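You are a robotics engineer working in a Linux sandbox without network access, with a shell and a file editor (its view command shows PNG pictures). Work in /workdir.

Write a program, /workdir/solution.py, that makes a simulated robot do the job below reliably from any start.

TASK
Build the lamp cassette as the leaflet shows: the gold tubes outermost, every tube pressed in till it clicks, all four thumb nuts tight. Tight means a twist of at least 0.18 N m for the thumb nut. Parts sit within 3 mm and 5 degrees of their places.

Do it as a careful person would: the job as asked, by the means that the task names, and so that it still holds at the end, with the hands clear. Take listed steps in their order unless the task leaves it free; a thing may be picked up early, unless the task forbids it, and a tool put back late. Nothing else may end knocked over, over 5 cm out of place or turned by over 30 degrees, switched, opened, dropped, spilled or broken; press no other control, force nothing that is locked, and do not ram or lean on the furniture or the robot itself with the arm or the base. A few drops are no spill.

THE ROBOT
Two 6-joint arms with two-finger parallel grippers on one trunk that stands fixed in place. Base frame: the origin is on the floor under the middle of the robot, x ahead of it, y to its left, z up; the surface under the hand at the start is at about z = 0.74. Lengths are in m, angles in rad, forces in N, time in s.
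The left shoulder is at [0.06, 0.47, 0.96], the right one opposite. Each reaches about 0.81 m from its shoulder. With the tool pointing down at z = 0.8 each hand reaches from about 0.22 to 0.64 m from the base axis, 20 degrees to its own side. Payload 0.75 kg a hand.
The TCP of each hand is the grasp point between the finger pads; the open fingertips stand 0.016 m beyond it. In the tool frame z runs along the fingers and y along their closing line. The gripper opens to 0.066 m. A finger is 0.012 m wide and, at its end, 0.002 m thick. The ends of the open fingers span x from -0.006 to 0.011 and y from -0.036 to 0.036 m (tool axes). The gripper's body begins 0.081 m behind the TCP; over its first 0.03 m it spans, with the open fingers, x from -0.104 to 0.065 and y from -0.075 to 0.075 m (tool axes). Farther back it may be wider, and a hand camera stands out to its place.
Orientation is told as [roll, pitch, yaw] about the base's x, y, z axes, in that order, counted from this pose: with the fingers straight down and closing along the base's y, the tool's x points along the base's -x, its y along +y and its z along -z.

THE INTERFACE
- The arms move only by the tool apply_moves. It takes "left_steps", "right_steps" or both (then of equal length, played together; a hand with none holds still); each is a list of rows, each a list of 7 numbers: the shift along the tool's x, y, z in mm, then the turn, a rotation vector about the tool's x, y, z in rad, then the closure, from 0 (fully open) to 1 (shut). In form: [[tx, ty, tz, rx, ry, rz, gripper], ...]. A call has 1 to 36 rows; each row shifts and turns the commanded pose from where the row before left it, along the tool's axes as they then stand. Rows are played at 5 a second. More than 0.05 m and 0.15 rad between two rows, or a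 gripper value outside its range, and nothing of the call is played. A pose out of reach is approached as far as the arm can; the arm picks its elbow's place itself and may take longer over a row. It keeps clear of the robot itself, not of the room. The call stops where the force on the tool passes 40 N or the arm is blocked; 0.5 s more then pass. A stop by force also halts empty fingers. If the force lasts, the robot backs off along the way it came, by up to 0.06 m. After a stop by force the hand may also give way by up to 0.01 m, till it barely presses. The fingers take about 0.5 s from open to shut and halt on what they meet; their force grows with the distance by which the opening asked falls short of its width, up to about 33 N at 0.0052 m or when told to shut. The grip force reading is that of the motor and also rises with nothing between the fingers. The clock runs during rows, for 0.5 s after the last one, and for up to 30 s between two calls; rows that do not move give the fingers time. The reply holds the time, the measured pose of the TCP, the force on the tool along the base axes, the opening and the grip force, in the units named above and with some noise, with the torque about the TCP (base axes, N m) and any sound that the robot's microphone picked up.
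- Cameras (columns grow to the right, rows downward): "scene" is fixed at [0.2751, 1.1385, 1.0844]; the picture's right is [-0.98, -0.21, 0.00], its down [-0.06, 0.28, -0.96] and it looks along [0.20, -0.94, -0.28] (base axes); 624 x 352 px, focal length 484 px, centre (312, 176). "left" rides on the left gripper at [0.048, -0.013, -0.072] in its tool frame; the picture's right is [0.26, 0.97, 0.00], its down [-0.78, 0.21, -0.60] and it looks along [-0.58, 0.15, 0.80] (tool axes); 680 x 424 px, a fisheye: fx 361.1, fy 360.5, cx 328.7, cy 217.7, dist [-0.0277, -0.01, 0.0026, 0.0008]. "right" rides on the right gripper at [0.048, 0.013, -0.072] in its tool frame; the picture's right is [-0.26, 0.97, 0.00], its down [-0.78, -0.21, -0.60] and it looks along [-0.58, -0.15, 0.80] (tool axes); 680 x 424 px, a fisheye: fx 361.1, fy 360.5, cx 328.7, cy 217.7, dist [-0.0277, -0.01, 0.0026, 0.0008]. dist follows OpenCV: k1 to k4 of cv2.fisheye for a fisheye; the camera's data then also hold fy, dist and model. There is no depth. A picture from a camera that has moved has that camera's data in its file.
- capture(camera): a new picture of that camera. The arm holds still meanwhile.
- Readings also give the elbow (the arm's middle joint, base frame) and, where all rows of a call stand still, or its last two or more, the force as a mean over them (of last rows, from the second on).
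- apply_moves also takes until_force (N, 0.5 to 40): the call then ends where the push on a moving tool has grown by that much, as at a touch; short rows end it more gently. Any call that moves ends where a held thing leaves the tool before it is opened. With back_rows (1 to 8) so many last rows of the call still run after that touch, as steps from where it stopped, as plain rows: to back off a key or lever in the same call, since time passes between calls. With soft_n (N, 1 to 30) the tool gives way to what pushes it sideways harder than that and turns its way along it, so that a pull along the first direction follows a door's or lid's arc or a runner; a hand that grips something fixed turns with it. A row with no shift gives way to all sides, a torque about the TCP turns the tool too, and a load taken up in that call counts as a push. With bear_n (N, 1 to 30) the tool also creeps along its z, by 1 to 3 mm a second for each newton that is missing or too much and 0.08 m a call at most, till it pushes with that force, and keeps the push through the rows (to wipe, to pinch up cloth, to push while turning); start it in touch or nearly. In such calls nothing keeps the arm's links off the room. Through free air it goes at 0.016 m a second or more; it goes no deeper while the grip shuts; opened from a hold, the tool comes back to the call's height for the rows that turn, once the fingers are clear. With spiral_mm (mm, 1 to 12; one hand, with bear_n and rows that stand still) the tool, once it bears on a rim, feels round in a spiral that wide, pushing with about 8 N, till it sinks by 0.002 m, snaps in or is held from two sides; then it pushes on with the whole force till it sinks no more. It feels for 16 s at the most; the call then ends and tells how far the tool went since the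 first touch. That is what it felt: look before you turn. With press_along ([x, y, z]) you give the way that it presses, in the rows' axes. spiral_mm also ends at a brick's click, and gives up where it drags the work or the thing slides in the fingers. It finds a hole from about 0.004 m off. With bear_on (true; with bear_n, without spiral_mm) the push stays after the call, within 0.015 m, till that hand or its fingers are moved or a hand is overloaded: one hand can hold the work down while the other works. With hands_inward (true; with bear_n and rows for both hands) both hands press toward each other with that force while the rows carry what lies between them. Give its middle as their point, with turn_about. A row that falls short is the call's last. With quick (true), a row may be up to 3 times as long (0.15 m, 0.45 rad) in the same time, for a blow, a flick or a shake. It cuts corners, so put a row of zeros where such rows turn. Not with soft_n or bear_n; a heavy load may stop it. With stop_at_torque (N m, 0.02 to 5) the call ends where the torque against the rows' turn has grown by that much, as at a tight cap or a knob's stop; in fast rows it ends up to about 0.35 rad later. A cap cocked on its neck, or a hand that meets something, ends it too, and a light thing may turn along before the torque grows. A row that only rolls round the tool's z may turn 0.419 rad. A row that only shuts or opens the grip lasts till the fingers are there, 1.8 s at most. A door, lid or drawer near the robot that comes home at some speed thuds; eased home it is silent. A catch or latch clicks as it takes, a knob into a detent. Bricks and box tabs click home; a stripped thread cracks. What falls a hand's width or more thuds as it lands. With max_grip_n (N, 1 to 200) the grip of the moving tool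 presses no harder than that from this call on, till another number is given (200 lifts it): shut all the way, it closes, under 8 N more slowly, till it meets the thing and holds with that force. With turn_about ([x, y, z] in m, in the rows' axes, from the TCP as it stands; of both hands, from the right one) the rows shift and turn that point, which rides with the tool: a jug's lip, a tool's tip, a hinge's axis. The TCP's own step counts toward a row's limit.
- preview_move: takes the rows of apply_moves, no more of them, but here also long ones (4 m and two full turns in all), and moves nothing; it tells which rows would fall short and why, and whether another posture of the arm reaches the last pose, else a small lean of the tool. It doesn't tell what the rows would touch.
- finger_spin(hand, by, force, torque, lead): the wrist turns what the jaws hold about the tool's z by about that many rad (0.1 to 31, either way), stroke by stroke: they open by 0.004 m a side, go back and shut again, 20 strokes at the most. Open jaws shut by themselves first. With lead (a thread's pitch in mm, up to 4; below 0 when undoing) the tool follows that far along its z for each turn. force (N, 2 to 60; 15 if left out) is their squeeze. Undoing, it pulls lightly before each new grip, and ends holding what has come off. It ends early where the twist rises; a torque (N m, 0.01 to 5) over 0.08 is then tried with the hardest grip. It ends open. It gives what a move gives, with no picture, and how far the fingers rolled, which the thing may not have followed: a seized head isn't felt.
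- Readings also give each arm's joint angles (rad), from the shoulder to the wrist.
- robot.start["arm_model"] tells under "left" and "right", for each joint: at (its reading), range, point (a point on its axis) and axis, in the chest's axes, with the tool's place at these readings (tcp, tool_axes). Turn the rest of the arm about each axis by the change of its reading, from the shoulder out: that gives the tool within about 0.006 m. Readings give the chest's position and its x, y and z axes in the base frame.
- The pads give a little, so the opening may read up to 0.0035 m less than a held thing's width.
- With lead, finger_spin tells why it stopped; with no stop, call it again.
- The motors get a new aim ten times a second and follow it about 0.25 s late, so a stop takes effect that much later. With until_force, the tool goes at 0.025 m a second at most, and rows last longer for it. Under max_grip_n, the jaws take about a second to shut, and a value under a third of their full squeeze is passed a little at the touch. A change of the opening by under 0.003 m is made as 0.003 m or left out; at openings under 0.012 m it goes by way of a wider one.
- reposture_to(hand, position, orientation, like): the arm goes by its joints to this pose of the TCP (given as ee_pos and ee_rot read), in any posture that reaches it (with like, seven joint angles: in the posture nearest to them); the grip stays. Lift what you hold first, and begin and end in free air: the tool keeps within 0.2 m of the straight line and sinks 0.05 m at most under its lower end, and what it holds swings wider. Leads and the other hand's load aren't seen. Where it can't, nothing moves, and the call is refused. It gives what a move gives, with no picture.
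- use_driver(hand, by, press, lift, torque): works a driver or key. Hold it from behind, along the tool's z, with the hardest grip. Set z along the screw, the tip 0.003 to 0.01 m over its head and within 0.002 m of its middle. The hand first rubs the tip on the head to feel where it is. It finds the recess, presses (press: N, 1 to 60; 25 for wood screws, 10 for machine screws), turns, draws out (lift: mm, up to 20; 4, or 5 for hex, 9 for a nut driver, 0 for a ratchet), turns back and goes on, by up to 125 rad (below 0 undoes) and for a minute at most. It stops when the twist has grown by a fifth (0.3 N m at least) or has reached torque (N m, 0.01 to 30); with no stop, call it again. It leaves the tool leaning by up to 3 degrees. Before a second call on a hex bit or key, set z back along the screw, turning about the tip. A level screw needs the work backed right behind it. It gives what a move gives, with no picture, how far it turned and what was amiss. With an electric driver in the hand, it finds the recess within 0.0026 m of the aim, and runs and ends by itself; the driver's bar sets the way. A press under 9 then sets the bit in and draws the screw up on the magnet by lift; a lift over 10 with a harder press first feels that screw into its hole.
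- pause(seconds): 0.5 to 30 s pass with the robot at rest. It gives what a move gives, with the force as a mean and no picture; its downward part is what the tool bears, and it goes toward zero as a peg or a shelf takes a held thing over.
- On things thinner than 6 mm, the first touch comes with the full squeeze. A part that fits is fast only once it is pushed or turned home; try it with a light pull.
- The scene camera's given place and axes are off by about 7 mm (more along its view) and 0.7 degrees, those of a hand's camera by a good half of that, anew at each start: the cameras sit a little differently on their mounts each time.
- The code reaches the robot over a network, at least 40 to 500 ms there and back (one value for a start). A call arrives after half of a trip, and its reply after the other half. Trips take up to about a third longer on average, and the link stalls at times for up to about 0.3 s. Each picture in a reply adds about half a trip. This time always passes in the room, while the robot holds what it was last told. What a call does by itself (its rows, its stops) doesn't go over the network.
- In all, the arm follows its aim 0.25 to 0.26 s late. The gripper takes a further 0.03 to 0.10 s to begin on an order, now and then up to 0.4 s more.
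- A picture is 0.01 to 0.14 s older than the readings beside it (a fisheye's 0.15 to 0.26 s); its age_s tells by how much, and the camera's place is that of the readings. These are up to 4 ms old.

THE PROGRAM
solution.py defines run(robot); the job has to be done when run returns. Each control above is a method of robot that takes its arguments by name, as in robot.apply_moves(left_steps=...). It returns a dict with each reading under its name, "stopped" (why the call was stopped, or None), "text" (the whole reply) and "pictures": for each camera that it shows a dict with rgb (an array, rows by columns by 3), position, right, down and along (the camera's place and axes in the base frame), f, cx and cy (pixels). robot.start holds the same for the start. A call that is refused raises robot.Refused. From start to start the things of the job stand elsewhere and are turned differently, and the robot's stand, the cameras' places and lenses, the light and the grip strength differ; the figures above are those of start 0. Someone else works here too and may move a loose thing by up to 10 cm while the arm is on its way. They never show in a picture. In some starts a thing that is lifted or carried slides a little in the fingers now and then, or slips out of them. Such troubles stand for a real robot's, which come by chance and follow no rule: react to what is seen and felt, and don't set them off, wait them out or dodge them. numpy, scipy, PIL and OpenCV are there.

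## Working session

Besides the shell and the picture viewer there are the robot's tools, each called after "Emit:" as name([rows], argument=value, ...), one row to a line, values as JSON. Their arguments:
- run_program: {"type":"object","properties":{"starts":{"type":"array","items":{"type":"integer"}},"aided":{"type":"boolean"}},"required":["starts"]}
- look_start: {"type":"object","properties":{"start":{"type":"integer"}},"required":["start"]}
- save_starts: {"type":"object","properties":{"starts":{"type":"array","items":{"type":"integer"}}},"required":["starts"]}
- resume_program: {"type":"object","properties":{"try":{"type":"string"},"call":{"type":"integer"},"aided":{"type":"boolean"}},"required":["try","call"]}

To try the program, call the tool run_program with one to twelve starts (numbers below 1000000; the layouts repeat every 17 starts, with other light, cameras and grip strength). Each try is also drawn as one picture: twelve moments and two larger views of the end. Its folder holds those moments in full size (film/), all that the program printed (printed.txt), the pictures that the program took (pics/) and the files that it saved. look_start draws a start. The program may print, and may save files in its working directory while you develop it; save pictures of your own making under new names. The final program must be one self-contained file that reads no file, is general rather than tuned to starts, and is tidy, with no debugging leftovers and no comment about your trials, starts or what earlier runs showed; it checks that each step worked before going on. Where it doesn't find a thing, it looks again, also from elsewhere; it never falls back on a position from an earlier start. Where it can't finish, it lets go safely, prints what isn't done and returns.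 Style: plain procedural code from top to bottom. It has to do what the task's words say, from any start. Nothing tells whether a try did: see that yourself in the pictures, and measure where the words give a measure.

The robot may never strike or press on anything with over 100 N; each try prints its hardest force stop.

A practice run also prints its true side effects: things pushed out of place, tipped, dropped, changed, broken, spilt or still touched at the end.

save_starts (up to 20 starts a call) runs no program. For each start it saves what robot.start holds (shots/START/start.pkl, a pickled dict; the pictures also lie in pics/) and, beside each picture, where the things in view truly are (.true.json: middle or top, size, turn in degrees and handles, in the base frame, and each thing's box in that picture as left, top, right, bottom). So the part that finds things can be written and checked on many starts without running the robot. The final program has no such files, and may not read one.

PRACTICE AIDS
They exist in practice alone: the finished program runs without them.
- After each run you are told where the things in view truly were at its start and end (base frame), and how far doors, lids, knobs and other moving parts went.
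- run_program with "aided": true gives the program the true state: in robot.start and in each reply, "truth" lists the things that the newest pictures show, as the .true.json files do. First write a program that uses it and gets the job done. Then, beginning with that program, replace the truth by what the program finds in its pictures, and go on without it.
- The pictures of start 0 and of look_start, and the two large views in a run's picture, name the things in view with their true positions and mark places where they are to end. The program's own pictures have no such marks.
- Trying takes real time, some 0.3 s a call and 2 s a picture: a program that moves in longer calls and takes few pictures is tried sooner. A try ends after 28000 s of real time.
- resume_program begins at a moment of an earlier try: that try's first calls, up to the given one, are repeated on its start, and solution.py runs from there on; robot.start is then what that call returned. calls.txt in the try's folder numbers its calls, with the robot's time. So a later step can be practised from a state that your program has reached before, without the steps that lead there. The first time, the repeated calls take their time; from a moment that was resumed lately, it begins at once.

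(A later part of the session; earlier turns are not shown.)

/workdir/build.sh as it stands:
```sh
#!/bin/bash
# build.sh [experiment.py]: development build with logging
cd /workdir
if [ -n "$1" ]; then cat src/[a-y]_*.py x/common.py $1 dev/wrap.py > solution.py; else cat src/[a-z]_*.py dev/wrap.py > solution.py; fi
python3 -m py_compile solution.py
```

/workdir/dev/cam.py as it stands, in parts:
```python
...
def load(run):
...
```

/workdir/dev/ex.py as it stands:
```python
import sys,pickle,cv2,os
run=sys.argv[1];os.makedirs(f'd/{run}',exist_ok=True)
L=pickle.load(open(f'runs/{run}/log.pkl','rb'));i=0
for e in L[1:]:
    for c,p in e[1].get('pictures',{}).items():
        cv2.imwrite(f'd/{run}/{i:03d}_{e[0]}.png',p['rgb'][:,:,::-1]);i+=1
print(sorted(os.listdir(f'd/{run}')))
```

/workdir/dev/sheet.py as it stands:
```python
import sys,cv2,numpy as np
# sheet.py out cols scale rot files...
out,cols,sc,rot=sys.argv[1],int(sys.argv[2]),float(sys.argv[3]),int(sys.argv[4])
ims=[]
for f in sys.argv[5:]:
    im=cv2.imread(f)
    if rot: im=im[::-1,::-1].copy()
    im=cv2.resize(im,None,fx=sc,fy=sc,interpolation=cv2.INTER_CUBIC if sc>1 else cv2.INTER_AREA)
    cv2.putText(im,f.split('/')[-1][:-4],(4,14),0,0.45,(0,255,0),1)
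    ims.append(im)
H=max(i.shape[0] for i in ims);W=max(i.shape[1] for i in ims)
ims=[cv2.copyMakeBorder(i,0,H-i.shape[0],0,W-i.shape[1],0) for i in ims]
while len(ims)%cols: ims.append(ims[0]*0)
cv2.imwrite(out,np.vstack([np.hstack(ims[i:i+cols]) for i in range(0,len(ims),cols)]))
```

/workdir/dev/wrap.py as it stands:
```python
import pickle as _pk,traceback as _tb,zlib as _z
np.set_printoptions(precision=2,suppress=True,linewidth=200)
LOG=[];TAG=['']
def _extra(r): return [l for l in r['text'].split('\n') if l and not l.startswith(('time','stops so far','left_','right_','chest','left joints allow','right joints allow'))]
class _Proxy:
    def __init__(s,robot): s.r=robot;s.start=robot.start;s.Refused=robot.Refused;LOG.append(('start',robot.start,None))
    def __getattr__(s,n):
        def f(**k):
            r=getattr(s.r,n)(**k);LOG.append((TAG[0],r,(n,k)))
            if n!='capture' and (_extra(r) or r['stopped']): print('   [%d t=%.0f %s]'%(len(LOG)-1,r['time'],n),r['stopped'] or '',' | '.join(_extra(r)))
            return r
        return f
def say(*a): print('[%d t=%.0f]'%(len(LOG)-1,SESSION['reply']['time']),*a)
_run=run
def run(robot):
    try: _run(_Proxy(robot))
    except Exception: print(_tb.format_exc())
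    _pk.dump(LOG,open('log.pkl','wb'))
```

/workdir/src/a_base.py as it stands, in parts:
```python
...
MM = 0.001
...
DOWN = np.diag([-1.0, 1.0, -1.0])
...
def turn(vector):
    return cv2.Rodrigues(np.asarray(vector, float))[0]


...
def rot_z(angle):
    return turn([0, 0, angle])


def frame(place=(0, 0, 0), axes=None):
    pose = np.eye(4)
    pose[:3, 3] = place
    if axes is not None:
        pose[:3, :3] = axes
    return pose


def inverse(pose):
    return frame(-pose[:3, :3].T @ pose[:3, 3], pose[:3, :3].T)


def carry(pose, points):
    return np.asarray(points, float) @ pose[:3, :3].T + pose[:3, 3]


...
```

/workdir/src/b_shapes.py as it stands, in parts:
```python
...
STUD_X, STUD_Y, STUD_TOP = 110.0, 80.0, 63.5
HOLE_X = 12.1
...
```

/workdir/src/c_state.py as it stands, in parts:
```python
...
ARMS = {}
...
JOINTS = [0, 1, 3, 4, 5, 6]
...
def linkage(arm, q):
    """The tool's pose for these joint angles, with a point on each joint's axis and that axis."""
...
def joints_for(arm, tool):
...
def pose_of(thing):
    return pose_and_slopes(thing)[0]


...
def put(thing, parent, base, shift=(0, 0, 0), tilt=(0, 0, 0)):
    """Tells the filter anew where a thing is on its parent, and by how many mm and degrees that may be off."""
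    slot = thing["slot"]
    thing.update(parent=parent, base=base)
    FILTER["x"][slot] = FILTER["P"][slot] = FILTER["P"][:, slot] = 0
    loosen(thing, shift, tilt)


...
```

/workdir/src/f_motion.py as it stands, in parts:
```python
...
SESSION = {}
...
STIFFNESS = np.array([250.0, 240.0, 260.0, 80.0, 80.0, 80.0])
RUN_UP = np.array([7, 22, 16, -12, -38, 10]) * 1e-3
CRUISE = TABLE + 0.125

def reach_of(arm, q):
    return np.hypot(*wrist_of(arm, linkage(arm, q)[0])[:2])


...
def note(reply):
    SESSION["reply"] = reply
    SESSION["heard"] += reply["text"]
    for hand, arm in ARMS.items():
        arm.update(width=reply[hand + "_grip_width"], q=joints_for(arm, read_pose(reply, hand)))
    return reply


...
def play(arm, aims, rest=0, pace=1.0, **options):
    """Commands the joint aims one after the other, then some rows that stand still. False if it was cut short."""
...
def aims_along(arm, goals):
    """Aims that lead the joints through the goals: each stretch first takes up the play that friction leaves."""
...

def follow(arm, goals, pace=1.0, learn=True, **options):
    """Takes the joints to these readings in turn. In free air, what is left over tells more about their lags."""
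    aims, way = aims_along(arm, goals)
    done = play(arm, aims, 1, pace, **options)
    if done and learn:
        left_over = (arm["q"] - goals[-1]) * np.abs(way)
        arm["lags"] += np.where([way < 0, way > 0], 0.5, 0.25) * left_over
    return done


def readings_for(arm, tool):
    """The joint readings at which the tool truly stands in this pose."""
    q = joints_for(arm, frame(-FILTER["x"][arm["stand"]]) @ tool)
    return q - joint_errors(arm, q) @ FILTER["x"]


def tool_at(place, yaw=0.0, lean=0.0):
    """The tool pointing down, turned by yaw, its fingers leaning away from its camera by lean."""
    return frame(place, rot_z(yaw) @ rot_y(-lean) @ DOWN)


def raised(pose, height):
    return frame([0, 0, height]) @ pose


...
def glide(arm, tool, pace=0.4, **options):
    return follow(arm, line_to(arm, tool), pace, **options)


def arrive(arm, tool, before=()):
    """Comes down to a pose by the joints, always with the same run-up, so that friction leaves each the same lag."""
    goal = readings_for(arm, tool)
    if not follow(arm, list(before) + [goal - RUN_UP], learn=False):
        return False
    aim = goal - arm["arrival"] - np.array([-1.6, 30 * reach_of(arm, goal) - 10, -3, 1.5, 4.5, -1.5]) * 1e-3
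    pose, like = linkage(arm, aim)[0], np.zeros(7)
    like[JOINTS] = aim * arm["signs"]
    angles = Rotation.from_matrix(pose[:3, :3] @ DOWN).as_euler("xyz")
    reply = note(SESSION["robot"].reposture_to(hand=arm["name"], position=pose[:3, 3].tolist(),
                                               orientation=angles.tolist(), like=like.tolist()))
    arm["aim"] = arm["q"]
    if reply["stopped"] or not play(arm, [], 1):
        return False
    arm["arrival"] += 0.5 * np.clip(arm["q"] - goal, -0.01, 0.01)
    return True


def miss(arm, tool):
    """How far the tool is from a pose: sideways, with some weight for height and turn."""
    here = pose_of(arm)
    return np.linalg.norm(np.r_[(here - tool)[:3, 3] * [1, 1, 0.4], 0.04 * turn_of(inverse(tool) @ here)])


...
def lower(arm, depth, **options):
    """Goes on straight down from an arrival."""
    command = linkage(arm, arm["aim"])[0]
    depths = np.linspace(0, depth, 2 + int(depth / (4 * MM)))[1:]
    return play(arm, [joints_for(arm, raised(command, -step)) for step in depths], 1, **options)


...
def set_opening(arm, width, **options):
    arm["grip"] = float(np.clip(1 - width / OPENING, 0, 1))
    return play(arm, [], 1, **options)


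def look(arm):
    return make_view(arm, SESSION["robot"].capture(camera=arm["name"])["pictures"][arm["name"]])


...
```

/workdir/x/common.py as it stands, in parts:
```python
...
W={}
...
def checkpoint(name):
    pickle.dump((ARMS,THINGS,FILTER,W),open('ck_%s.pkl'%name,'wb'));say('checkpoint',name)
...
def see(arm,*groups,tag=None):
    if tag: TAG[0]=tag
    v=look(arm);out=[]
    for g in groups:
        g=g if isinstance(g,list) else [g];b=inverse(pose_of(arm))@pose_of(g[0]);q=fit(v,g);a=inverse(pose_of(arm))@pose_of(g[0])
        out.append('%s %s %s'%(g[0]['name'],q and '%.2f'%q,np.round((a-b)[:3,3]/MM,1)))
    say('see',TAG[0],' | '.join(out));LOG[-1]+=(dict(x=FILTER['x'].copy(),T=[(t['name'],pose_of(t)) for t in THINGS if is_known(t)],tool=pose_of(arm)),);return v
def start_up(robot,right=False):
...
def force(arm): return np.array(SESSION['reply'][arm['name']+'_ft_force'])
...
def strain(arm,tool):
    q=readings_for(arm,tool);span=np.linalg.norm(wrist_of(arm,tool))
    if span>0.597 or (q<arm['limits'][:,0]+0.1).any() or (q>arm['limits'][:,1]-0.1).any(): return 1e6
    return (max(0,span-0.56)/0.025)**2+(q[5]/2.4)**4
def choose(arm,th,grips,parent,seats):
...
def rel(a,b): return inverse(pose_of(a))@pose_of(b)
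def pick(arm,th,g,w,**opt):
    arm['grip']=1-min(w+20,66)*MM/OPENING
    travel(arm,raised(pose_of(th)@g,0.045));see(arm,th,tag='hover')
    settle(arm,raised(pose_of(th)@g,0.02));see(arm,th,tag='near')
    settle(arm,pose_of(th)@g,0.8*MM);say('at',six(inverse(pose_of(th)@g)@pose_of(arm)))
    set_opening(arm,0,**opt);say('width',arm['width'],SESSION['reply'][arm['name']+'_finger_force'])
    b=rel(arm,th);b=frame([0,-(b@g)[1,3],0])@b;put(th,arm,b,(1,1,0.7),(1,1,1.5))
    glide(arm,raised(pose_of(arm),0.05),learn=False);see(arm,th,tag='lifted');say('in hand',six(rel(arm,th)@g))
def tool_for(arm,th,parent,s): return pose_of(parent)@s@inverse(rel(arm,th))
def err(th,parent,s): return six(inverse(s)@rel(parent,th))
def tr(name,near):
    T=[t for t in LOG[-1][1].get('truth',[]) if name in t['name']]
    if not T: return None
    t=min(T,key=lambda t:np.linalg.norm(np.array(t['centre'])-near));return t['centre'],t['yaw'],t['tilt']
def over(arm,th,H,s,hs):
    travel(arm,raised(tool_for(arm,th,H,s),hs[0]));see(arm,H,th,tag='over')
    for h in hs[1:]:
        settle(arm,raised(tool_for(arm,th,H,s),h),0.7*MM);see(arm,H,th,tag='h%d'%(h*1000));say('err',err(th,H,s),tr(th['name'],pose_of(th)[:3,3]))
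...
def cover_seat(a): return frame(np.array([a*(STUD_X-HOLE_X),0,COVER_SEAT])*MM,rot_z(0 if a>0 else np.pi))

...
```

Emit:
run_program(starts=[16], aided=true)

```text
start 16: the program ran to its end; ended at 172 s after 171 calls; force stops 0; side effects: none; picture: runs/024_start16/film.png
truly, at the start (base frame, m): cassette housing middle [0.399, 0.074, 0.771], turned -1.0 degrees; wire guard middle [0.446, -0.159, 0.753], turned -83.0 degrees; end cover middle [0.454, 0.577, 0.75], turned 7.0 degrees; end cover middle [0.43, -0.389, 0.75], turned -128.0 degrees; gold quartz tube middle [0.379, 0.324, 0.761], turned -96.0 degrees; ruby quartz tube middle [0.345, 0.327, 0.761], turned -96.0 degrees; ruby quartz tube middle [0.413, 0.321, 0.761], turned -96.0 degrees; ruby quartz tube middle [0.514, 0.311, 0.761], turned -96.0 degrees; ruby quartz tube middle [0.447, 0.318, 0.761], turned -96.0 degrees; gold quartz tube middle [0.481, 0.314, 0.761], turned -96.0 degrees; thumb nut middle [0.266, 0.442, 0.749], turned -104.0 degrees; thumb nut middle [0.376, 0.578, 0.749], turned -103.0 degrees; thumb nut middle [0.267, 0.494, 0.749], turned 154.0 degrees; thumb nut middle [0.247, 0.254, 0.749], turned 47.0 degrees; lamp cradle middle [0.431, 0.319, 0.749], turned -96.0 degrees; cassette leaflet middle [0.697, 0.222, 0.873], turned -87.0 degrees
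truly, at the end (base frame, m): cassette housing middle [0.399, 0.074, 0.771], turned -1.0 degrees; wire guard middle [0.446, -0.159, 0.753], turned -83.0 degrees; end cover middle [0.454, 0.577, 0.75], turned 7.0 degrees; end cover middle [0.43, -0.389, 0.75], turned -128.0 degrees; gold quartz tube middle [0.379, 0.324, 0.761], turned -96.0 degrees; ruby quartz tube middle [0.345, 0.327, 0.761], turned -96.0 degrees; ruby quartz tube middle [0.413, 0.321, 0.761], turned -96.0 degrees; ruby quartz tube middle [0.514, 0.311, 0.761], turned -96.0 degrees; ruby quartz tube middle [0.447, 0.318, 0.761], turned -96.0 degrees; gold quartz tube middle [0.481, 0.314, 0.761], turned -96.0 degrees; thumb nut middle [0.266, 0.442, 0.749], turned -104.0 degrees; thumb nut middle [0.376, 0.578, 0.749], turned -103.0 degrees; thumb nut middle [0.267, 0.494, 0.749], turned 154.0 degrees; thumb nut middle [0.247, 0.254, 0.749], turned 47.0 degrees; lamp cradle middle [0.431, 0.319, 0.749], turned -96.0 degrees; cassette leaflet middle [0.697, 0.222, 0.873], turned -87.0 degrees
[5 t=8] see  housing 0.91 [  0.  -17.    1.5] | cradle 0.88 [-1.   3.1  0.1] | cover None [0. 0. 0.] | nut 0.90 [-2.9  4.6 -0.5] | nut 0.81 [-2.8  1.4 -0.7] | nut 0.81 [-0.4  2.9 -0. ] | nut 0.89 [1.5 1.1 0.2]
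[7 t=11] see  housing 0.90 [ 0.9 -2.4 -0.4] | cradle 0.92 [ 0.1  0.1 -0.9] | cover None [0. 0. 0.] | nut 0.85 [ 0.3 -0.7  0.3] | nut None [0. 0. 0.] | nut 0.81 [ 0.3 -0.7  0.2] | nut 0.86 [ 0.2  0.3 -0.1]
[9 t=13] see  housing 0.89 [-0.7 -3.8 -2.7] | cradle 0.93 [ 1.   1.9 -0.2] | cover 0.90 [-0.9  0.6  0.1] | nut 0.89 [-0.2  0.6 -0. ] | nut 0.86 [-0.1 -0.2  0.1] | nut 0.76 [-0.3  0.2 -0.1] | nut 0.86 [0.1 0.1 0.1]
[9 t=13] off [-0.88 -0.33 -0.03  1.83  1.44 -1.72] sag [ 0.15  0.02 -0.  ] stand [ 0.36 -0.69  0.1 ] seat [0.32 1.98 6.75] [-0.48  0.34  0.13] lens [ 5.22  0.76 -2.19 -1.7  -1.18]
span 0.482 [-0.5 -0.2 -0.4] [0.2 0.  0.2] [-0.1  0.4 -1.5] [-0.5  0.5  1.2] [-3.  2. -1.]
span 0.484 [-0.5 -0.2  0.2] [-0.6  0.6 -0.1] [-0.3  0.7 -0.1] [ 0.7 -0.6  0.5] [-0. -2. -4.]
span 0.545 [ 0.  -0.5 -0.1] [-0.3  0.3  0.9] [ 0.2 -0.2  0.1] [-0.6  0.7 -0.5] [-0. -2. -0.]
span 0.542 [ 0.7 -0.7  2. ] [ 0.1 -0.6  0.9] [-0.4 -0.2  0.8] [-0.   0.3  0.2] [-5. -6. -1.]
span 0.565 [0.3 0.7 0.6] [ 0.3 -0.   0.2] [ 0.6  0.6 -0.6] [ 0.2 -0.3  1.3] [-5.  1. -1.]
span 0.518 [-0.5  0.3  0.2] [-0.2  0.2  0.2] [-1.2 -0.1 -0.1] [ 0.1 -0.   0.7] [-6. -1.  5.]
span 0.550 [-0.   0.1  1.2] [-0.  -0.7 -0.2] [-0.   0.4 -0.2] [ 0.3 -0.4  1.1] [-0. -7.  2.]
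span 0.483 [-0.3 -0.3  0.8] [-1.1  0.6  0.1] [-0.7  0.1  0.1] [-0.5  0.5 -0.1] [-4. -4. -3.]
span 0.501 [-0.6  0.9 -0.5] [-0.1  0.5  0.8] [-0.4  0.6  0.9] [ 0.5 -0.3  0.2] [-1. -1. -1.]
[[0.45 0.52 0.88 4.41 3.52 3.48]
 [0.45 0.45 0.51 2.49 2.92 1.66]
 [0.56 0.42 0.68 3.52 3.61 2.5 ]
 [0.44 0.44 0.78 1.25 1.48 0.4 ]]
[[-0.17  0.04  0.44 -0.72 -1.06  2.13]
 [-0.2   0.09  0.34 -2.12 -1.07 -0.28]
 [-0.27  0.26 -0.08 -2.81 -2.24 -0.39]
 [ 0.01  0.03  0.51  0.16  0.35 -0.31]]
[[  0.45 -10.76   3.57   3.74  -0.41   2.51]
 [  4.06 -10.35   2.06  -1.84  -2.11   5.86]] [-0.19 -1.06  3.47  2.38 -1.27  1.76]
```

```bash
cd /workdir && cat >> x/common.py <<'E'
def tq(arm): return np.array(SESSION['reply'][arm['name']+'_torque'])@pose_of(arm)[:3,2]
def gate(arm,th,H,s,h,groups,pts,within=0.6*MM,n=6):
    for k in range(n):
        arrive(arm,raised(tool_for(arm,th,H,s),h));see(arm,*groups,tag='gate')
        d=carry(inverse(s)@rel(H,th),pts)-pts;m=np.linalg.norm(d[:,:2],axis=1).max();say('err',err(th,H,s),'miss %.2f'%(m/MM))
        if m<within+0.08*MM*k: break
    return d[:,2].mean()
def roll(arm,by,**opt):
    n=int(np.ceil(abs(by)/0.41));q6=arm['q'][5]
    r=note(SESSION['robot'].apply_moves(**{arm['name']+'_steps':[[0,0,0,0,0,by/n,arm['grip']]]*n},**opt))
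    arm['aim']=arm['q'].copy() if r['stopped'] else arm['aim']+[0,0,0,0,0,by]
    return r
E
cat > x/nut1.py <<'E'
def run(robot):
    start_up(robot);L=ARMS['left'];R=ARMS['right'];H=W['housing']
    C=W['covers'][0]
    g,w,s=choose(L,C,[((8,0,19.5),y,16 if y%180 else 52,0 if y%180 else 3) for y in (0,90,180,270)],H,[cover_seat(1)])
    pick(L,C,g,w);over(L,C,H,s,(0.05,));W['s']=s
    for k in range(3):
        h=gate(L,C,H,s,0.0215,(H,C),np.array([[HOLE_X,80,0],[HOLE_X,-80,0]])*MM)
        lower(L,h-0.012);e=err(C,H,s);say('err',e,force(L))
        if e[2]<15.5: break
    lower(L,e[2]*MM+0.002);see(L,H,C,tag='low');say('err',err(C,H,s),force(L),tr('cover',pose_of(C)[:3,3]))
    checkpoint('coverdown')
    set_opening(L,0.036);put(C,H,s,(1,1,0.5),(0.5,0.5,0.5));glide(L,raised(pose_of(L),0.05));see(L,H,C,tag='end');say('err',err(C,H,s),tr('cover',pose_of(C)[:3,3]))
    N=min(W['nuts'],key=lambda t:pose_of(t)[1,3]);N['base'][:3,:3]=np.eye(3)
    g=tool_at([0,0,20*MM]);pick(L,N,g,25.4)
    s=frame(np.array([STUD_X,STUD_Y,STUD_TOP])*MM,rot_z(0.6));W.update(N=N,s=s)
    over(L,N,H,s,(0.04,));h=gate(L,N,H,s,0.004,(H,C,N),np.zeros((1,3)));checkpoint('nut')
    lower(L,h+0.003);see(L,H,C,N,tag='low');say('err',err(N,H,s),force(L),tr('nut',pose_of(N)[:3,3]),L['q'])
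    checkpoint('nutdown')
    for k in range(5):
        if L['q'][5]>2.2: break
        roll(L,0.8,stop_at_torque=0.3);lower(L,0.001);see(L,H,C,N,tag='spin');say('err',err(N,H,s),L['q'][5],L['width'],force(L),tq(L),tr('nut',pose_of(N)[:3,3]))
    checkpoint('rolled')
E
./build.sh x/nut1.py
```

```text
(no output)
```

Emit:
run_program(starts=[16], aided=true)

```text
start 16: the program ran to its end; ended at 146 s after 136 calls; force stops 0; side effects: cover nut is still touched; picture: runs/025_start16/film.png
truly, at the start (base frame, m): cassette housing middle [0.399, 0.074, 0.771], turned -1.0 degrees; wire guard middle [0.446, -0.159, 0.753], turned -83.0 degrees; end cover middle [0.454, 0.577, 0.75], turned 7.0 degrees; end cover middle [0.43, -0.389, 0.75], turned -128.0 degrees; gold quartz tube middle [0.379, 0.324, 0.761], turned -96.0 degrees; ruby quartz tube middle [0.345, 0.327, 0.761], turned -96.0 degrees; ruby quartz tube middle [0.413, 0.321, 0.761], turned -96.0 degrees; ruby quartz tube middle [0.514, 0.311, 0.761], turned -96.0 degrees; ruby quartz tube middle [0.447, 0.318, 0.761], turned -96.0 degrees; gold quartz tube middle [0.481, 0.314, 0.761], turned -96.0 degrees; thumb nut middle [0.266, 0.442, 0.749], turned -104.0 degrees; thumb nut middle [0.376, 0.578, 0.749], turned -103.0 degrees; thumb nut middle [0.267, 0.494, 0.749], turned 154.0 degrees; thumb nut middle [0.247, 0.254, 0.749], turned 47.0 degrees; lamp cradle middle [0.431, 0.319, 0.749], turned -96.0 degrees; cassette leaflet middle [0.697, 0.222, 0.873], turned -87.0 degrees
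truly, at the end (base frame, m): cassette housing middle [0.399, 0.074, 0.771], turned -1.0 degrees; wire guard middle [0.446, -0.159, 0.753], turned -83.0 degrees; end cover middle [0.468, 0.063, 0.788], turned 15.0 degrees; end cover middle [0.43, -0.389, 0.75], turned -128.0 degrees; gold quartz tube middle [0.379, 0.324, 0.761], turned -96.0 degrees; ruby quartz tube middle [0.345, 0.327, 0.761], turned -96.0 degrees; ruby quartz tube middle [0.413, 0.321, 0.761], turned -96.0 degrees; ruby quartz tube middle [0.514, 0.311, 0.761], turned -96.0 degrees; ruby quartz tube middle [0.447, 0.318, 0.761], turned -96.0 degrees; gold quartz tube middle [0.481, 0.314, 0.761], turned -96.0 degrees; thumb nut middle [0.266, 0.442, 0.749], turned -104.0 degrees; thumb nut middle [0.376, 0.578, 0.749], turned -103.0 degrees; thumb nut middle [0.267, 0.494, 0.749], turned 154.0 degrees; thumb nut middle [0.518, 0.15, 0.81], turned -160.0 degrees; cassette leaflet middle [0.697, 0.222, 0.873], turned -87.0 degrees; lamp cradle middle [0.431, 0.319, 0.749], turned -96.0 degrees
 [-1.9 -1.1 -1.2]
[88 t=98] see near nut 0.94 [0.1 0.  0.4]
[100 t=111] at [ 0.29  0.64  1.07 -0.25  0.17 -0.02]
[101 t=113] width 0.0251 33.3
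[103 t=115] see lifted nut 0.30 [1.2 0.7 0.4]
[103 t=115] in hand [ 1.19  0.86 -0.76  0.38 -1.11  0.33]
[107 t=121] see over housing 0.45 [-3.6  0.8  1.7] | nut 0.16 [-0.   0.1  0. ]
[111 t=124] see gate housing 0.69 [-0.2  0.2 -1. ] | cover 0.27 [-0.2  0.1 -0.7] | nut 0.17 [-0.  0.  0.]
[111 t=124] err [ 0.11  0.72 -1.22  0.48  0.06 -0.03] miss 0.73
[115 t=128] see gate housing 0.67 [-0.6 -0.2  0. ] | cover 0.26 [0.2 0.1 0.1] | nut 0.17 [-0. -0.  0.]
[115 t=128] err [-0.15  1.21  0.87  0.09  0.18 -0.09] miss 1.22
[119 t=131] see gate housing 0.62 [-0.1 -0.3  0.2] | cover 0.25 [0.2 0.2 0. ] | nut 0.17 [-0.  0.  0.]
[119 t=131] err [0.54 0.05 4.58 0.   0.19 0.33] miss 0.54
[119 t=131] checkpoint nut
[121 t=133] see low housing 0.68 [-0.2 -0.1  0.2] | cover 0.26 [ 0.2  0.  -0.1] | nut 0.18 [-0.   0.   0.1]
[121 t=133] err [ 1.15 -1.48  2.61 -0.43  0.07  0.4 ] [ 4.  -2.4  4.9] ([0.512, 0.148, 0.817], 77.0, 56) [-0.6   0.85  1.01 -0.04  1.27 -1.17]
[121 t=133] checkpoint nutdown
[124 t=135] see spin housing 0.50 [-0.4 -1.2 -0.2] | cover 0.15 [ 0.2 -0.2 -0.7] | nut 0.17 [0. 0. 0.]
[124 t=135] err [  2.97   1.19  -0.45  -0.8    0.23 -45.3 ] -0.36823060520000084 0.0251 [-3.   1.1  2.2] 0.010499583756678785 ([0.509, 0.151, 0.814], 31.0, 56)
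[127 t=138] see spin housing 0.68 [-0.1 -1.3  0. ] | cover 0.14 [-0.2 -0.2 -0.9] | nut 0.11 [ 0.  0. -0.]
[127 t=138] err [  4.4    2.19  -2.58  -1.26   0.56 -91.07] 0.4300455818906216 0.0251 [-10.4   7.1   2.4] -0.016897975636406597 ([0.509, 0.155, 0.812], -16.0, 57)
[130 t=140] see spin housing 0.73 [-1.  -0.6  0.4] | cover 0.15 [ 0.4  0.1 -0. ] | nut 0.09 [ 0. -0.  0.]
[130 t=140] err [   2.92   -0.36   -1.89   -2.19    0.88 -137.21] 1.2317955403870904 0.0251 [ 3.1 -4.4  8.1] -0.031689989284595814 ([0.511, 0.155, 0.812], -63.0, 57)
[133 t=143] see spin housing 0.61 [-0.8 -1.9  0.2] | cover 0.01 [ 0.  -0.   0.1] | nut 0.11 [ 0. -0. -0.]
[133 t=143] err [  3.51  -2.27  -2.07   2.67  -0.87 177.03] 2.0355033680753927 0.0251 [ 4.1 -4.   7. ] -0.07598211072025876 ([0.515, 0.154, 0.811], -116.0, 56)
[136 t=146] see spin housing 0.69 [-2.  -2.5  1.2] | cover 0.10 [ 0.2 -0.1 -0. ] | nut 0.10 [ 0. -0. -0.]
[136 t=146] err [  2.9   -6.17  -1.76   1.17  -0.2  131.33] 2.8350643055452527 0.0251 [-10.2   5.    2.3] -0.06477701667477401 ([0.518, 0.15, 0.81], -160.0, 55)
[136 t=146] checkpoint rolled
```

```bash
cd /workdir && sed -n '5,60p' runs/025_start16/printed.txt | cut -c1-200 | head -52; python3 dev/ex.py 025_start16 >/dev/null; ls d/025_start16 | tr '\n' ' '
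```

```text
[9 t=13] choose cover cost 1.6 yaw 270 lean 10
[13 t=19] see hover cover 0.90 [-6.  -3.4 -5.3]
[20 t=26] see near cover 0.82 [ 0.3  0.1 -0.4]
[23 t=29] at [ 0.34  0.51 -0.69  0.    0.25  0.03]
[24 t=30] width 0.0173 33.5
[26 t=32] see lifted cover 0.70 [0.4 0.7 0.6]
[26 t=32] in hand [ 0.08  0.21  0.92 -1.37 -0.58  0.37]
[30 t=39] see over housing 0.78 [-2.  -1.3  0.4] | cover 0.79 [0.1 0.  0.2]
[34 t=42] see gate housing 0.88 [-0.2  0.1 -0.4] | cover 0.81 [0.  0.  0.1]
[34 t=42] err [-1.53  1.46 19.96  0.35  0.2   0.11] miss 2.25
[38 t=46] see gate housing 0.85 [-0.   0.2  0.1] | cover 0.81 [0. 0. 0.]
[38 t=46] err [-1.01  0.95 22.57 -0.24  0.16  0.13] miss 1.54
[42 t=49] see gate housing 0.82 [ 0.  -0.2  0.1] | cover 0.81 [-0.  0.  0.]
[42 t=49] err [-2.36  2.32 17.33  0.26  0.44  0.12] miss 3.44
[46 t=53] see gate housing 0.86 [-0.1  0.3  0. ] | cover 0.80 [-0. -0.  0.]
[46 t=53] err [-0.09 -0.45 22.87 -0.47 -0.23  0.14] miss 0.50
[47 t=54] err [ 1.13 -0.92 18.03 -0.38 -0.28  0.06] [-12.7   8.3   6.8]
[51 t=58] see gate housing 0.88 [-0.3 -0.1 -0.3] | cover 0.80 [ 0. -0.  0.]
[51 t=58] err [-0.56  0.78 21.65  0.07  0.09  0.11] miss 1.08
[55 t=61] see gate housing 0.87 [-0.   0.1  0.1] | cover 0.76 [-0. -0.  0.]
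[55 t=61] err [-1.69  1.4  18.56  0.26  0.2  -0.01] miss 2.21
[59 t=64] see gate housing 0.88 [-0.1  0.  -0. ] | cover 0.79 [-0. -0.  0.]
[59 t=64] err [ 0.47  0.24 25.07 -0.21 -0.29 -0.02] miss 0.55
[60 t=66] err [ 2.8  -1.33 17.29 -0.35 -0.51 -0.03] [ 4.4 -4.2 12.2]
[64 t=70] see gate housing 0.91 [-0.  -0.1 -0. ] | cover 0.78 [-0. -0.  0.]
[64 t=70] err [-1.6   1.82 18.68  0.1   0.38 -0.04] miss 2.45
[68 t=73] see gate housing 0.88 [ 0.1 -0.1  0.1] | cover 0.80 [ 0. -0.  0.]
[68 t=73] err [-0.06 -0.45 24.43 -0.25 -0.36  0.12] miss 0.49
[69 t=75] err [ 2.72 -1.92 17.42 -0.55 -0.66  0.18] [ 15.8 -11.8  13.7]
[71 t=77] see low housing 0.89 [-0.2  0.4  0.3] | cover 0.56 [ 0. -0. -0.]
[71 t=77] err [ 5.56 -5.22 17.31 -1.86 -1.73  0.23] [ 6.5 -2.6 22.2] ([0.503, 0.065, 0.813], -1.0, 0)
[71 t=77] checkpoint coverdown
   [72 t=79 apply_moves]  left hand out of reach, approached as far as the arm can: row 1 (row 1: the arm can't take that pose from this posture; short by 0.0 m and 0.052 rad)
[74 t=81] see end housing 0.65 [-0.4 -0.6 -0.3] | cover 0.26 [ 0.1 -1.3 -0.1]
[74 t=81] err [-0.92  0.09  0.07  0.06 -0.35  0.26] ([0.468, 0.063, 0.788], 15.0, 31)
[78 t=88] see hover nut 0.95 [-1.9 -1.1 -1.2]
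[88 t=98] see near nut 0.94 [0.1 0.  0.4]
[100 t=111] at [ 0.29  0.64  1.07 -0.25  0.17 -0.02]
[101 t=113] width 0.0251 33.3
[103 t=115] see lifted nut 0.30 [1.2 0.7 0.4]
[103 t=115] in hand [ 1.19  0.86 -0.76  0.38 -1.11  0.33]
[107 t=121] see over housing 0.45 [-3.6  0.8  1.7] | nut 0.16 [-0.   0.1  0. ]
[111 t=124] see gate housing 0.69 [-0.2  0.2 -1. ] | cover 0.27 [-0.2  0.1 -0.7] | nut 0.17 [-0.  0.  0.]
[111 t=124] err [ 0.11  0.72 -1.22  0.48  0.06 -0.03] miss 0.73
[115 t=128] see gate housing 0.67 [-0.6 -0.2  0. ] | cover 0.26 [0.2 0.1 0.1] | nut 0.17 [-0. -0.  0.]
[115 t=128] err [-0.15  1.21  0.87  0.09  0.18 -0.09] miss 1.22
[119 t=131] see gate housing 0.62 [-0.1 -0.3  0.2] | cover 0.25 [0.2 0.2 0. ] | nut 0.17 [-0.  0.  0.]
[119 t=131] err [0.54 0.05 4.58 0.   0.19 0.33] miss 0.54
[119 t=131] checkpoint nut
[121 t=133] see low housing 0.68 [-0.2 -0.1  0.2] | cover 0.26 [ 0.2  0.  -0.1] | nut 0.18 [-0.   0.   0.1]
[121 t=133] err [ 1.15 -1.48  2.61 -0.43  0.07  0.4 ] [ 4.  -2.4  4.9] ([0.512, 0.148, 0.817], 77.0, 56) [-0.6   0.85  1.01 -0.04  1.27 -1.17]
[121 t=133] checkpoint nutdown
000_.png 001_.png 002_.png 003_hover.png 004_near.png 005_lifted.png 006_over.png 007_gate.png 008_gate.png 009_gate.png 010_gate.png 011_gate.png 012_gate.png 013_gate.png 014_gate.png 015_gate.png 016_low.png 017_end.png 018_hover.png 019_near.png 020_lifted.png 021_over.png 022_gate.png 023_gate.png 024_gate.png 025_low.png 026_spin.png 027_spin.png 028_spin.png 029_spin.png 030_spin.png 
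```

```bash
cd /workdir && python3 dev/sheet.py v/s.png 3 0.8 1 d/025_start16/{004_near,005_lifted,010_gate,019_near,020_lifted,024_gate}.png
```

```text
(no output)
```

View /workdir/v/s.png

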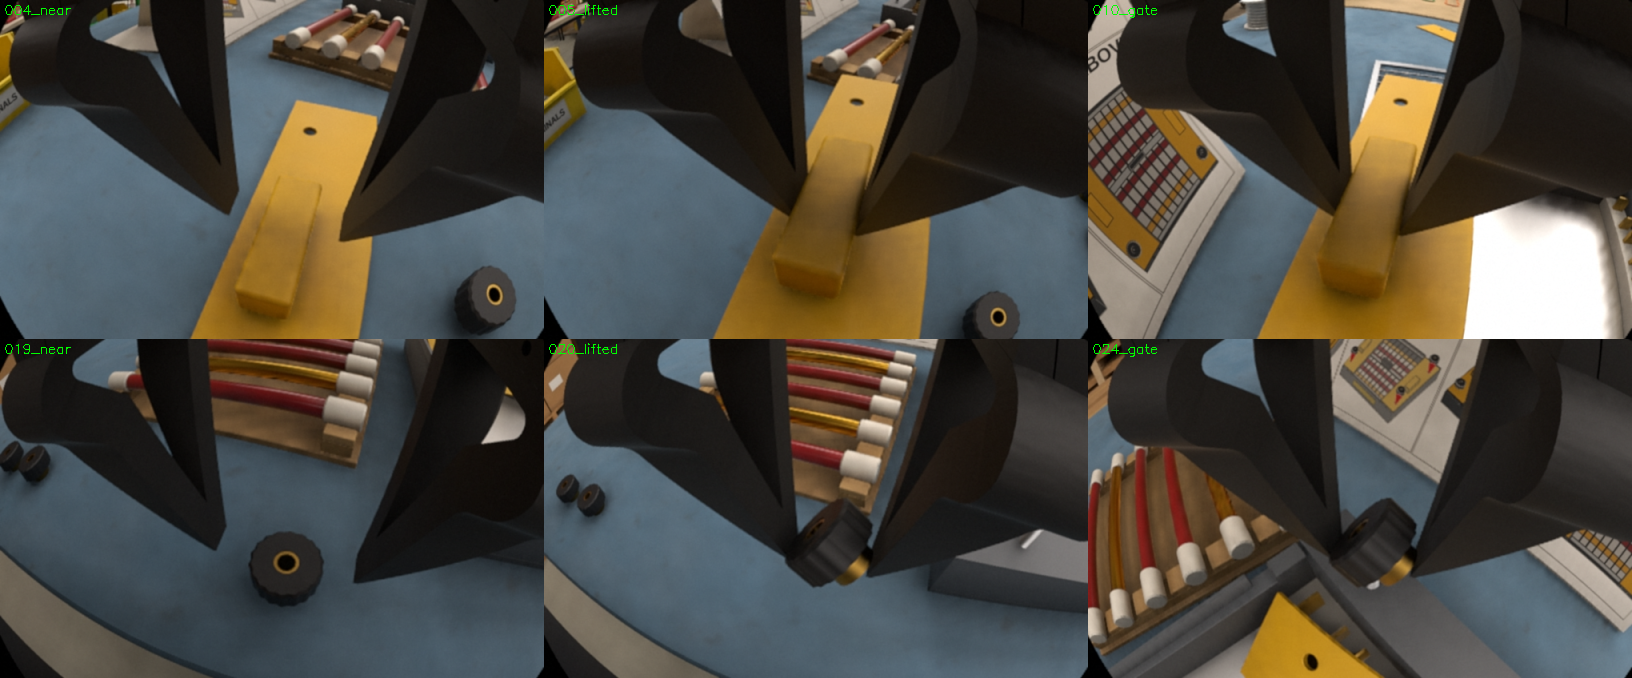

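```bash
cd /workdir && cat > x/raw.py <<'E'
def run(robot):
    SESSION.update(robot=robot,reply=robot.start,heard='')
    def cap(t):
        TAG[0]=t;r=robot.capture(camera='left');print(t,tr('nut',[0.247,0.254,0.75]))
    cap('before')
    for g in (0.5,0.56,0.61,0.66,1):
        r=robot.apply_moves(left_steps=[[0,0,0,0,0,0,g]]);print(r['left_grip_width'],r['left_finger_force'],r['left_ee_pos']);cap('g%d'%(g*100))
E
./build.sh x/raw.py; sed -n '98,104p' runs/025_start16/calls.txt | cut -c1-150
```

```text
98 109.2 s apply_moves
99 110.2 s reposture_to
100 111.1 s apply_moves
101 112.7 s apply_moves
102 114.8 s apply_moves
103 115.0 s capture
104 118.8 s apply_moves
```

Emit:
resume_program(try="025_start16", call=100, aided=true)

```text
start 16: the program ran to its end; ended at 119 s after 11 calls; force stops 0; side effects: cover nut is still touched; picture: runs/026_start16/film.png
truly, at the start (base frame, m): cassette housing middle [0.399, 0.074, 0.771], turned -1.0 degrees; wire guard middle [0.446, -0.159, 0.753], turned -83.0 degrees; end cover middle [0.454, 0.577, 0.75], turned 7.0 degrees; end cover middle [0.43, -0.389, 0.75], turned -128.0 degrees; gold quartz tube middle [0.379, 0.324, 0.761], turned -96.0 degrees; ruby quartz tube middle [0.345, 0.327, 0.761], turned -96.0 degrees; ruby quartz tube middle [0.413, 0.321, 0.761], turned -96.0 degrees; ruby quartz tube middle [0.514, 0.311, 0.761], turned -96.0 degrees; ruby quartz tube middle [0.447, 0.318, 0.761], turned -96.0 degrees; gold quartz tube middle [0.481, 0.314, 0.761], turned -96.0 degrees; thumb nut middle [0.266, 0.442, 0.749], turned -104.0 degrees; thumb nut middle [0.376, 0.578, 0.749], turned -103.0 degrees; thumb nut middle [0.267, 0.494, 0.749], turned 154.0 degrees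; thumb nut middle [0.247, 0.254, 0.749], turned 47.0 degrees; lamp cradle middle [0.431, 0.319, 0.749], turned -96.0 degrees; cassette leaflet middle [0.697, 0.222, 0.873], turned -87.0 degrees
truly, at the end (base frame, m): cassette housing middle [0.399, 0.074, 0.771], turned -1.0 degrees; wire guard middle [0.446, -0.159, 0.753], turned -83.0 degrees; end cover middle [0.468, 0.063, 0.788], turned 15.0 degrees; end cover middle [0.43, -0.389, 0.75], turned -128.0 degrees; gold quartz tube middle [0.379, 0.324, 0.761], turned -96.0 degrees; ruby quartz tube middle [0.345, 0.327, 0.761], turned -96.0 degrees; ruby quartz tube middle [0.413, 0.321, 0.761], turned -96.0 degrees; ruby quartz tube middle [0.514, 0.311, 0.761], turned -96.0 degrees; ruby quartz tube middle [0.447, 0.318, 0.761], turned -96.0 degrees; gold quartz tube middle [0.481, 0.314, 0.761], turned -96.0 degrees; thumb nut middle [0.266, 0.442, 0.749], turned -104.0 degrees; thumb nut middle [0.376, 0.578, 0.749], turned -103.0 degrees; thumb nut middle [0.267, 0.494, 0.749], turned 154.0 degrees; thumb nut middle [0.244, 0.253, 0.751], turned 44.0 degrees; lamp cradle middle [0.431, 0.319, 0.749], turned -96.0 degrees; cassette leaflet middle [0.697, 0.222, 0.873], turned -87.0 degrees
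before ([0.244, 0.255, 0.751], 45.0, 53)
0.0332 0.1 [0.2473, 0.2543, 0.7619]
g50 ([0.244, 0.255, 0.751], 45.0, 53)
0.0294 0.1 [0.2471, 0.2543, 0.7618]
g56 ([0.244, 0.254, 0.751], 45.0, 53)
0.0265 4.2 [0.2474, 0.2549, 0.7616]
g61 ([0.244, 0.253, 0.751], 44.0, 53)
0.0257 20.9 [0.2473, 0.2549, 0.7616]
g66 ([0.244, 0.253, 0.751], 44.0, 53)
0.0254 32.7 [0.2473, 0.2549, 0.7616]
g100 ([0.244, 0.253, 0.751], 44.0, 53)
```

```bash
cd /workdir && python3 - <<'E'
import pickle,numpy as np
np.set_printoptions(precision=1,suppress=True,linewidth=200)
L=pickle.load(open('runs/025_start16/log.pkl','rb'))
for i,e in enumerate(L):
    if 75<=i<=101 or 31<=i<=47:
        r=e[1];n,k=e[2]
        if n=='capture': continue
        print(i,n[:5],r.get('time'),np.array(r.get('left_ee_pos',0))*1e3,np.array(r.get('left_joint angles',0))[[0,1,3,4,5,6]]*1e3,(np.array(k['position'])*1e3,np.array(k['like'])[[0,1,3,4,5,6]]*1e3) if 'like' in k else np.array(k['left_steps'])[:,:3].round(0).tolist() if len(k['left_steps'])<5 else len(k['left_steps']),r['left_grip_width'])
E
```

```text
31 apply 40.5 [502.9  69.7 841.3] [ 677.  972.  740.  178. 1342. -948.] [[2.0, -2.0, 6.0], [-1.0, -2.0, 13.0], [0.0, 0.0, 0.0]] 0.0173
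32 repos 41.4 [504.9  69.1 830.2] [ 675.  983.  759.  182. 1306. -958.] (array([507.3,  68. , 836.6]), array([ 671. ,  970.5,  763.2,  191.5, 1296.1, -959.6])) 0.0173
33 apply 42.3 [505.   69.3 829.5] [ 674.  984.  759.  185. 1304. -958.] [[0.0, 0.0, 0.0]] 0.0173
35 apply 43.9 [502.5  68.9 841.2] [ 677.  963.  761.  182. 1323. -949.] [[-8.0, 2.0, -20.0], [-8.0, -1.0, -23.0], [0.0, 0.0, 0.0]] 0.0173
36 repos 44.9 [505.5  68.7 833. ] [ 672.  974.  768.  190. 1295. -963.] (array([507.7,  67.7, 837.8]), array([ 670. ,  966.6,  767.4,  195.2, 1291. , -963.8])) 0.0173
37 apply 45.8 [505.7  69.1 832.2] [ 672.  974.  770.  192. 1295. -963.] [[0.0, 0.0, 0.0]] 0.0173
39 apply 47.4 [501.8  69.  838.9] [ 679.  972.  750.  180. 1333. -956.] [[-8.0, 2.0, -20.0], [-7.0, -2.0, -20.0], [0.0, 0.0, 0.0]] 0.0173
40 repos 48.4 [505.7  68.8 830.9] [ 674.  974.  777.  187. 1285. -963.] (array([507.7,  67.3, 837.4]), array([ 671.3,  966.6,  768.7,  192.5, 1288.1, -964.3])) 0.0173
41 apply 49.2 [504.1  70.3 826.8] [ 674.  979.  777.  187. 1292. -963.] [[0.0, 0.0, 0.0]] 0.0173
43 apply 50.9 [500.8  68.2 840.5] [ 681.  970.  747.  178. 1339. -955.] [[-6.0, 1.0, -17.0], [-9.0, -1.0, -25.0], [0.0, 0.0, 0.0]] 0.0173
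44 repos 51.8 [506.1  67.5 833.6] [ 674.  972.  771.  188. 1286. -965.] (array([508.2,  66.5, 839.5]), array([ 671.9,  964.2,  766.8,  192.6, 1287.2, -965.9])) 0.0173
45 apply 52.7 [506.1  67.5 832.7] [ 674.  972.  773.  190. 1285. -965.] [[0.0, 0.0, 0.0]] 0.0173
47 apply 54.5 [506.6  67.7 827.9] [ 672.  977.  780.  190. 1271. -970.] [[1.0, 0.0, 4.0], [1.0, 0.0, 4.0], [1.0, 0.0, 4.0], [0.0, 0.0, 0.0]] 0.0173
75 apply 86.3 [248.7 244.5 791. ] [ 864.  211. 2347.   24.  545.  855.] 19 0.0454
76 repos 87.2 [245.  251.6 799.8] [ 853.  176. 2353.   35.  600.  826.] (array([246.7, 250.6, 808.4]), array([ 848.8,  143.2, 2356.8,   42.2,  609.6,  820.5])) 0.0454
77 apply 88.1 [244.8 251.9 800.2] [ 853.  175. 2354.   35.  602.  826.] [[0.0, 0.0, 0.0]] 0.0454
79 apply 89.7 [268.9 225.6 811.8] [ 852.  195. 2258.   33.  616.  841.] [[-18.0, -22.0, -11.0], [-9.0, -7.0, 6.0], [0.0, 0.0, 0.0]] 0.0454
80 repos 90.7 [249.4 250.5 786.5] [ 845.  218. 2361.   42.  527.  815.] (array([248.6, 252.1, 785.5]), array([ 842.8,  218.7, 2366.7,   41.5,  525.1,  820. ])) 0.0454
81 apply 91.6 [248.9 251.3 785.7] [ 845.  220. 2365.   42.  525.  815.] [[0.0, 0.0, 0.0]] 0.0454
82 apply 92.9 [262.5 234.2 801.5] [ 850.  223. 2265.   28.  632.  848.] [[-15.0, -19.0, -11.0], [-3.0, -6.0, -10.0], [0.0, 0.0, 0.0]] 0.0454
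83 repos 93.9 [248.3 251.1 785.2] [ 846.  223. 2361.   37.  529.  826.] (array([247.8, 252.9, 784.3]), array([ 843.7,  222.1, 2367.7,   39.4,  524.8,  822.5])) 0.0454
84 apply 94.8 [247.6 252.1 784.4] [ 846.  223. 2365.   38.  527.  824.] [[0.0, 0.0, 0.0]] 0.0454
85 apply 96.1 [262.  233.8 800.3] [ 852.  227. 2265.   30.  630.  848.] [[-14.0, -18.0, -11.0], [-5.0, -7.0, -11.0], [0.0, 0.0, 0.0]] 0.0454
86 repos 97.1 [248.3 252.3 784. ] [ 845.  227. 2361.   38.  529.  819.] (array([247.8, 253.2, 783.8]), array([ 843.4,  223.7, 2368. ,   38.5,  524.4,  821.7])) 0.0454
87 apply 98.0 [247.8 252.8 783.5] [ 845.  227. 2365.   38.  527.  819.] [[0.0, 0.0, 0.0]] 0.0454
89 apply 99.6 [267.9 227.2 780. ] [ 853.  293. 2265.   28.  531.  852.] [[-18.0, -22.0, -8.0], [-6.0, -9.0, 11.0], [0.0, 0.0, 0.0]] 0.0454
90 repos 100.6 [255.1 249.6 767.9] [ 838.  286. 2360.   26.  449.  822.] (array([247.9, 253.6, 763.5]), array([ 843.7,  294.1, 2371.3,   39. ,  452. ,  823.2])) 0.0454
91 apply 101.5 [249.4 252.6 764. ] [ 845.  295. 2368.   30.  449.  829.] [[0.0, 0.0, 0.0]] 0.0454
92 apply 102.8 [258.  235.1 776.3] [ 857.  300. 2274.   38.  565.  843.] [[-11.0, -17.0, -7.0], [-2.0, -8.0, -10.0], [0.0, 0.0, 0.0]] 0.0454
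93 repos 103.8 [246.7 252.6 762.4] [ 850.  302. 2363.   38.  461.  824.] (array([247.1, 253.9, 763.1]), array([ 844.5,  295.7, 2371.2,   41.4,  454.6,  821.4])) 0.0454
94 apply 104.7 [246.4 253.3 762.1] [ 848.  302. 2367.   40.  459.  822.] [[0.0, 0.0, 0.0]] 0.0454
95 apply 106.0 [264.6 233.6 778. ] [ 846.  300. 2262.   35.  565.  836.] [[-15.0, -19.0, -10.0], [-6.0, -9.0, -13.0], [0.0, 0.0, 0.0]] 0.0454
96 repos 107.0 [247.1 253.2 762.3] [ 846.  302. 2367.   44.  457.  815.] (array([247.7, 253.8, 763.6]), array([ 843.3,  293.4, 2372.3,   40.3,  451.8,  822.4])) 0.0454
97 apply 107.9 [246.4 253.9 761.8] [ 845.  302. 2368.   45.  454.  813.] [[0.0, 0.0, 0.0]] 0.0454
98 apply 109.2 [262.6 233.8 777.3] [ 853.  300. 2267.   24.  562.  855.] [[-15.0, -19.0, -10.0], [-6.0, -9.0, -13.0], [0.0, 0.0, 0.0]] 0.0454
99 repos 110.2 [247.8 253.3 762.5] [ 845.  302. 2365.   37.  457.  824.] (array([248.4, 253.5, 764.2]), array([ 843.7,  291.5, 2371.5,   36. ,  451.9,  827.4])) 0.0454
100 apply 111.1 [247.4 253.8 762. ] [ 845.  302. 2368.   37.  456.  824.] [[0.0, 0.0, 0.0]] 0.0454
101 apply 112.7 [247.5 254.3 761.9] [ 841.  302. 2368.   44.  456.  813.] [[0.0, 0.0, 0.0]] 0.0251
```

```bash
cd /workdir && python3 - <<'E'
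s=open('src/f_motion.py').read()
a=s.index("def arrive");b=s.index("def miss(")
s=s[:a]+'''def run_up(arm, goal, height):
    """The joints' way down to the goal from straight above it. Each joint turns, and always the same way round."""
    tool, points, axes = linkage(arm, goal)
    speeds = np.cross(axes, tool[:3, 3] - points).T
    way = np.array([5, 0, 18, 0, 0, 10]) * 1e-3
    way[[1, 3, 4]] = np.linalg.solve(speeds[:, [1, 3, 4]], [0, 0, -height] - speeds @ way)
    return way


def arrive(arm, tool, before=(), height=0.02, learn=True):
    """Comes down to a pose by the joints, always with the same run-up, so that friction leaves each the same lag."""
    goal = readings_for(arm, tool)
    if not follow(arm, list(before) + [goal - run_up(arm, goal, height)], learn=False):
        return False
    aim = goal - arm["arrival"] - np.array([-2.6, 22 * reach_of(arm, goal) - 7, -5, 3, 6, -2.5]) * 1e-3
    pose, like = linkage(arm, aim)[0], np.zeros(7)
    like[JOINTS] = aim * arm["signs"]
    angles = Rotation.from_matrix(pose[:3, :3] @ DOWN).as_euler("xyz")
    reply = note(SESSION["robot"].reposture_to(hand=arm["name"], position=pose[:3, 3].tolist(),
                                               orientation=angles.tolist(), like=like.tolist()))
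    arm["aim"] = arm["q"] if reply["stopped"] else aim
    if learn and not reply["stopped"]:
        arm["arrival"] = np.clip(arm["arrival"] + 0.6 * (arm["q"] - goal), -0.015, 0.015)
    return not reply["stopped"]


'''+s[b:]
s=s.replace("RUN_UP = np.array([7, 22, 16, -12, -38, 10]) * 1e-3\n","")
a=s.index("def follow(");b=s.index("def readings_for")
s=s[:a]+'''def follow(arm, goals, pace=1.0, learn=True, **options):
    """Takes the joints to these readings in turn."""
    return play(arm, aims_along(arm, goals)[0], 1, pace, **options)


'''+s[b:]
s=s.replace('''def look(arm):
''','''def look(arm):
    note(SESSION["robot"].pause(seconds=0.5))
''')
open('src/f_motion.py','w').write(s)
s=open('x/common.py').read()
s=s.replace("if span>0.597 or","if span>0.59 or").replace("(max(0,span-0.56)/0.025)**2","(max(0,span-0.55)/0.02)**2")
open('x/common.py','w').write(s)
E
cat > x/cover3.py <<'E'
def run(robot):
    start_up(robot);L=ARMS['left'];R=ARMS['right'];H=W['housing']
    q=L['q'].copy();T=raised(linkage(L,q)[0],0.03)
    r=note(robot.reposture_to(hand='left',position=T[:3,3].tolist(),orientation=Rotation.from_matrix(T[:3,:3]@DOWN).as_euler('xyz').tolist()));print(T[:3,3],r['left_ee_pos']);L['aim']=joints_for(L,T)
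    lower(L,0.008);print(SESSION['reply']['left_ee_pos'])
    C=W['covers'][0]
    g,w,s=choose(L,C,[((8,0,19.5),y,16 if y%180 else 52,0 if y%180 else 3) for y in (0,90,180,270)],H,[cover_seat(1)])
    pick(L,C,g,w);over(L,C,H,s,(0.05,));W['s']=s
    for k in range(3):
        arrive(L,raised(tool_for(L,C,H,s),0.024));say('arr',err(C,H,s));see(L,H,C,tag='gate');say('err',err(C,H,s))
    checkpoint('cover')
    for dx in (-2,-1.3,-0.6,0,0.7):
        for dy in (-0.7,0,0.6,1.3,2):
            T=frame(pose_of(H)[:3,:3]@[dx*MM,dy*MM,0])@tool_for(L,C,H,s)
            arrive(L,raised(T,0.0135),learn=False,height=0.025);e=err(C,H,s);print(dx,dy,e,force(L),'PASS' if e[2]<16 else '')
            glide(L,raised(pose_of(L),0.012))
    see(L,H,C,tag='gate')
E
./build.sh x/cover3.py
```

```text
(no output)
```

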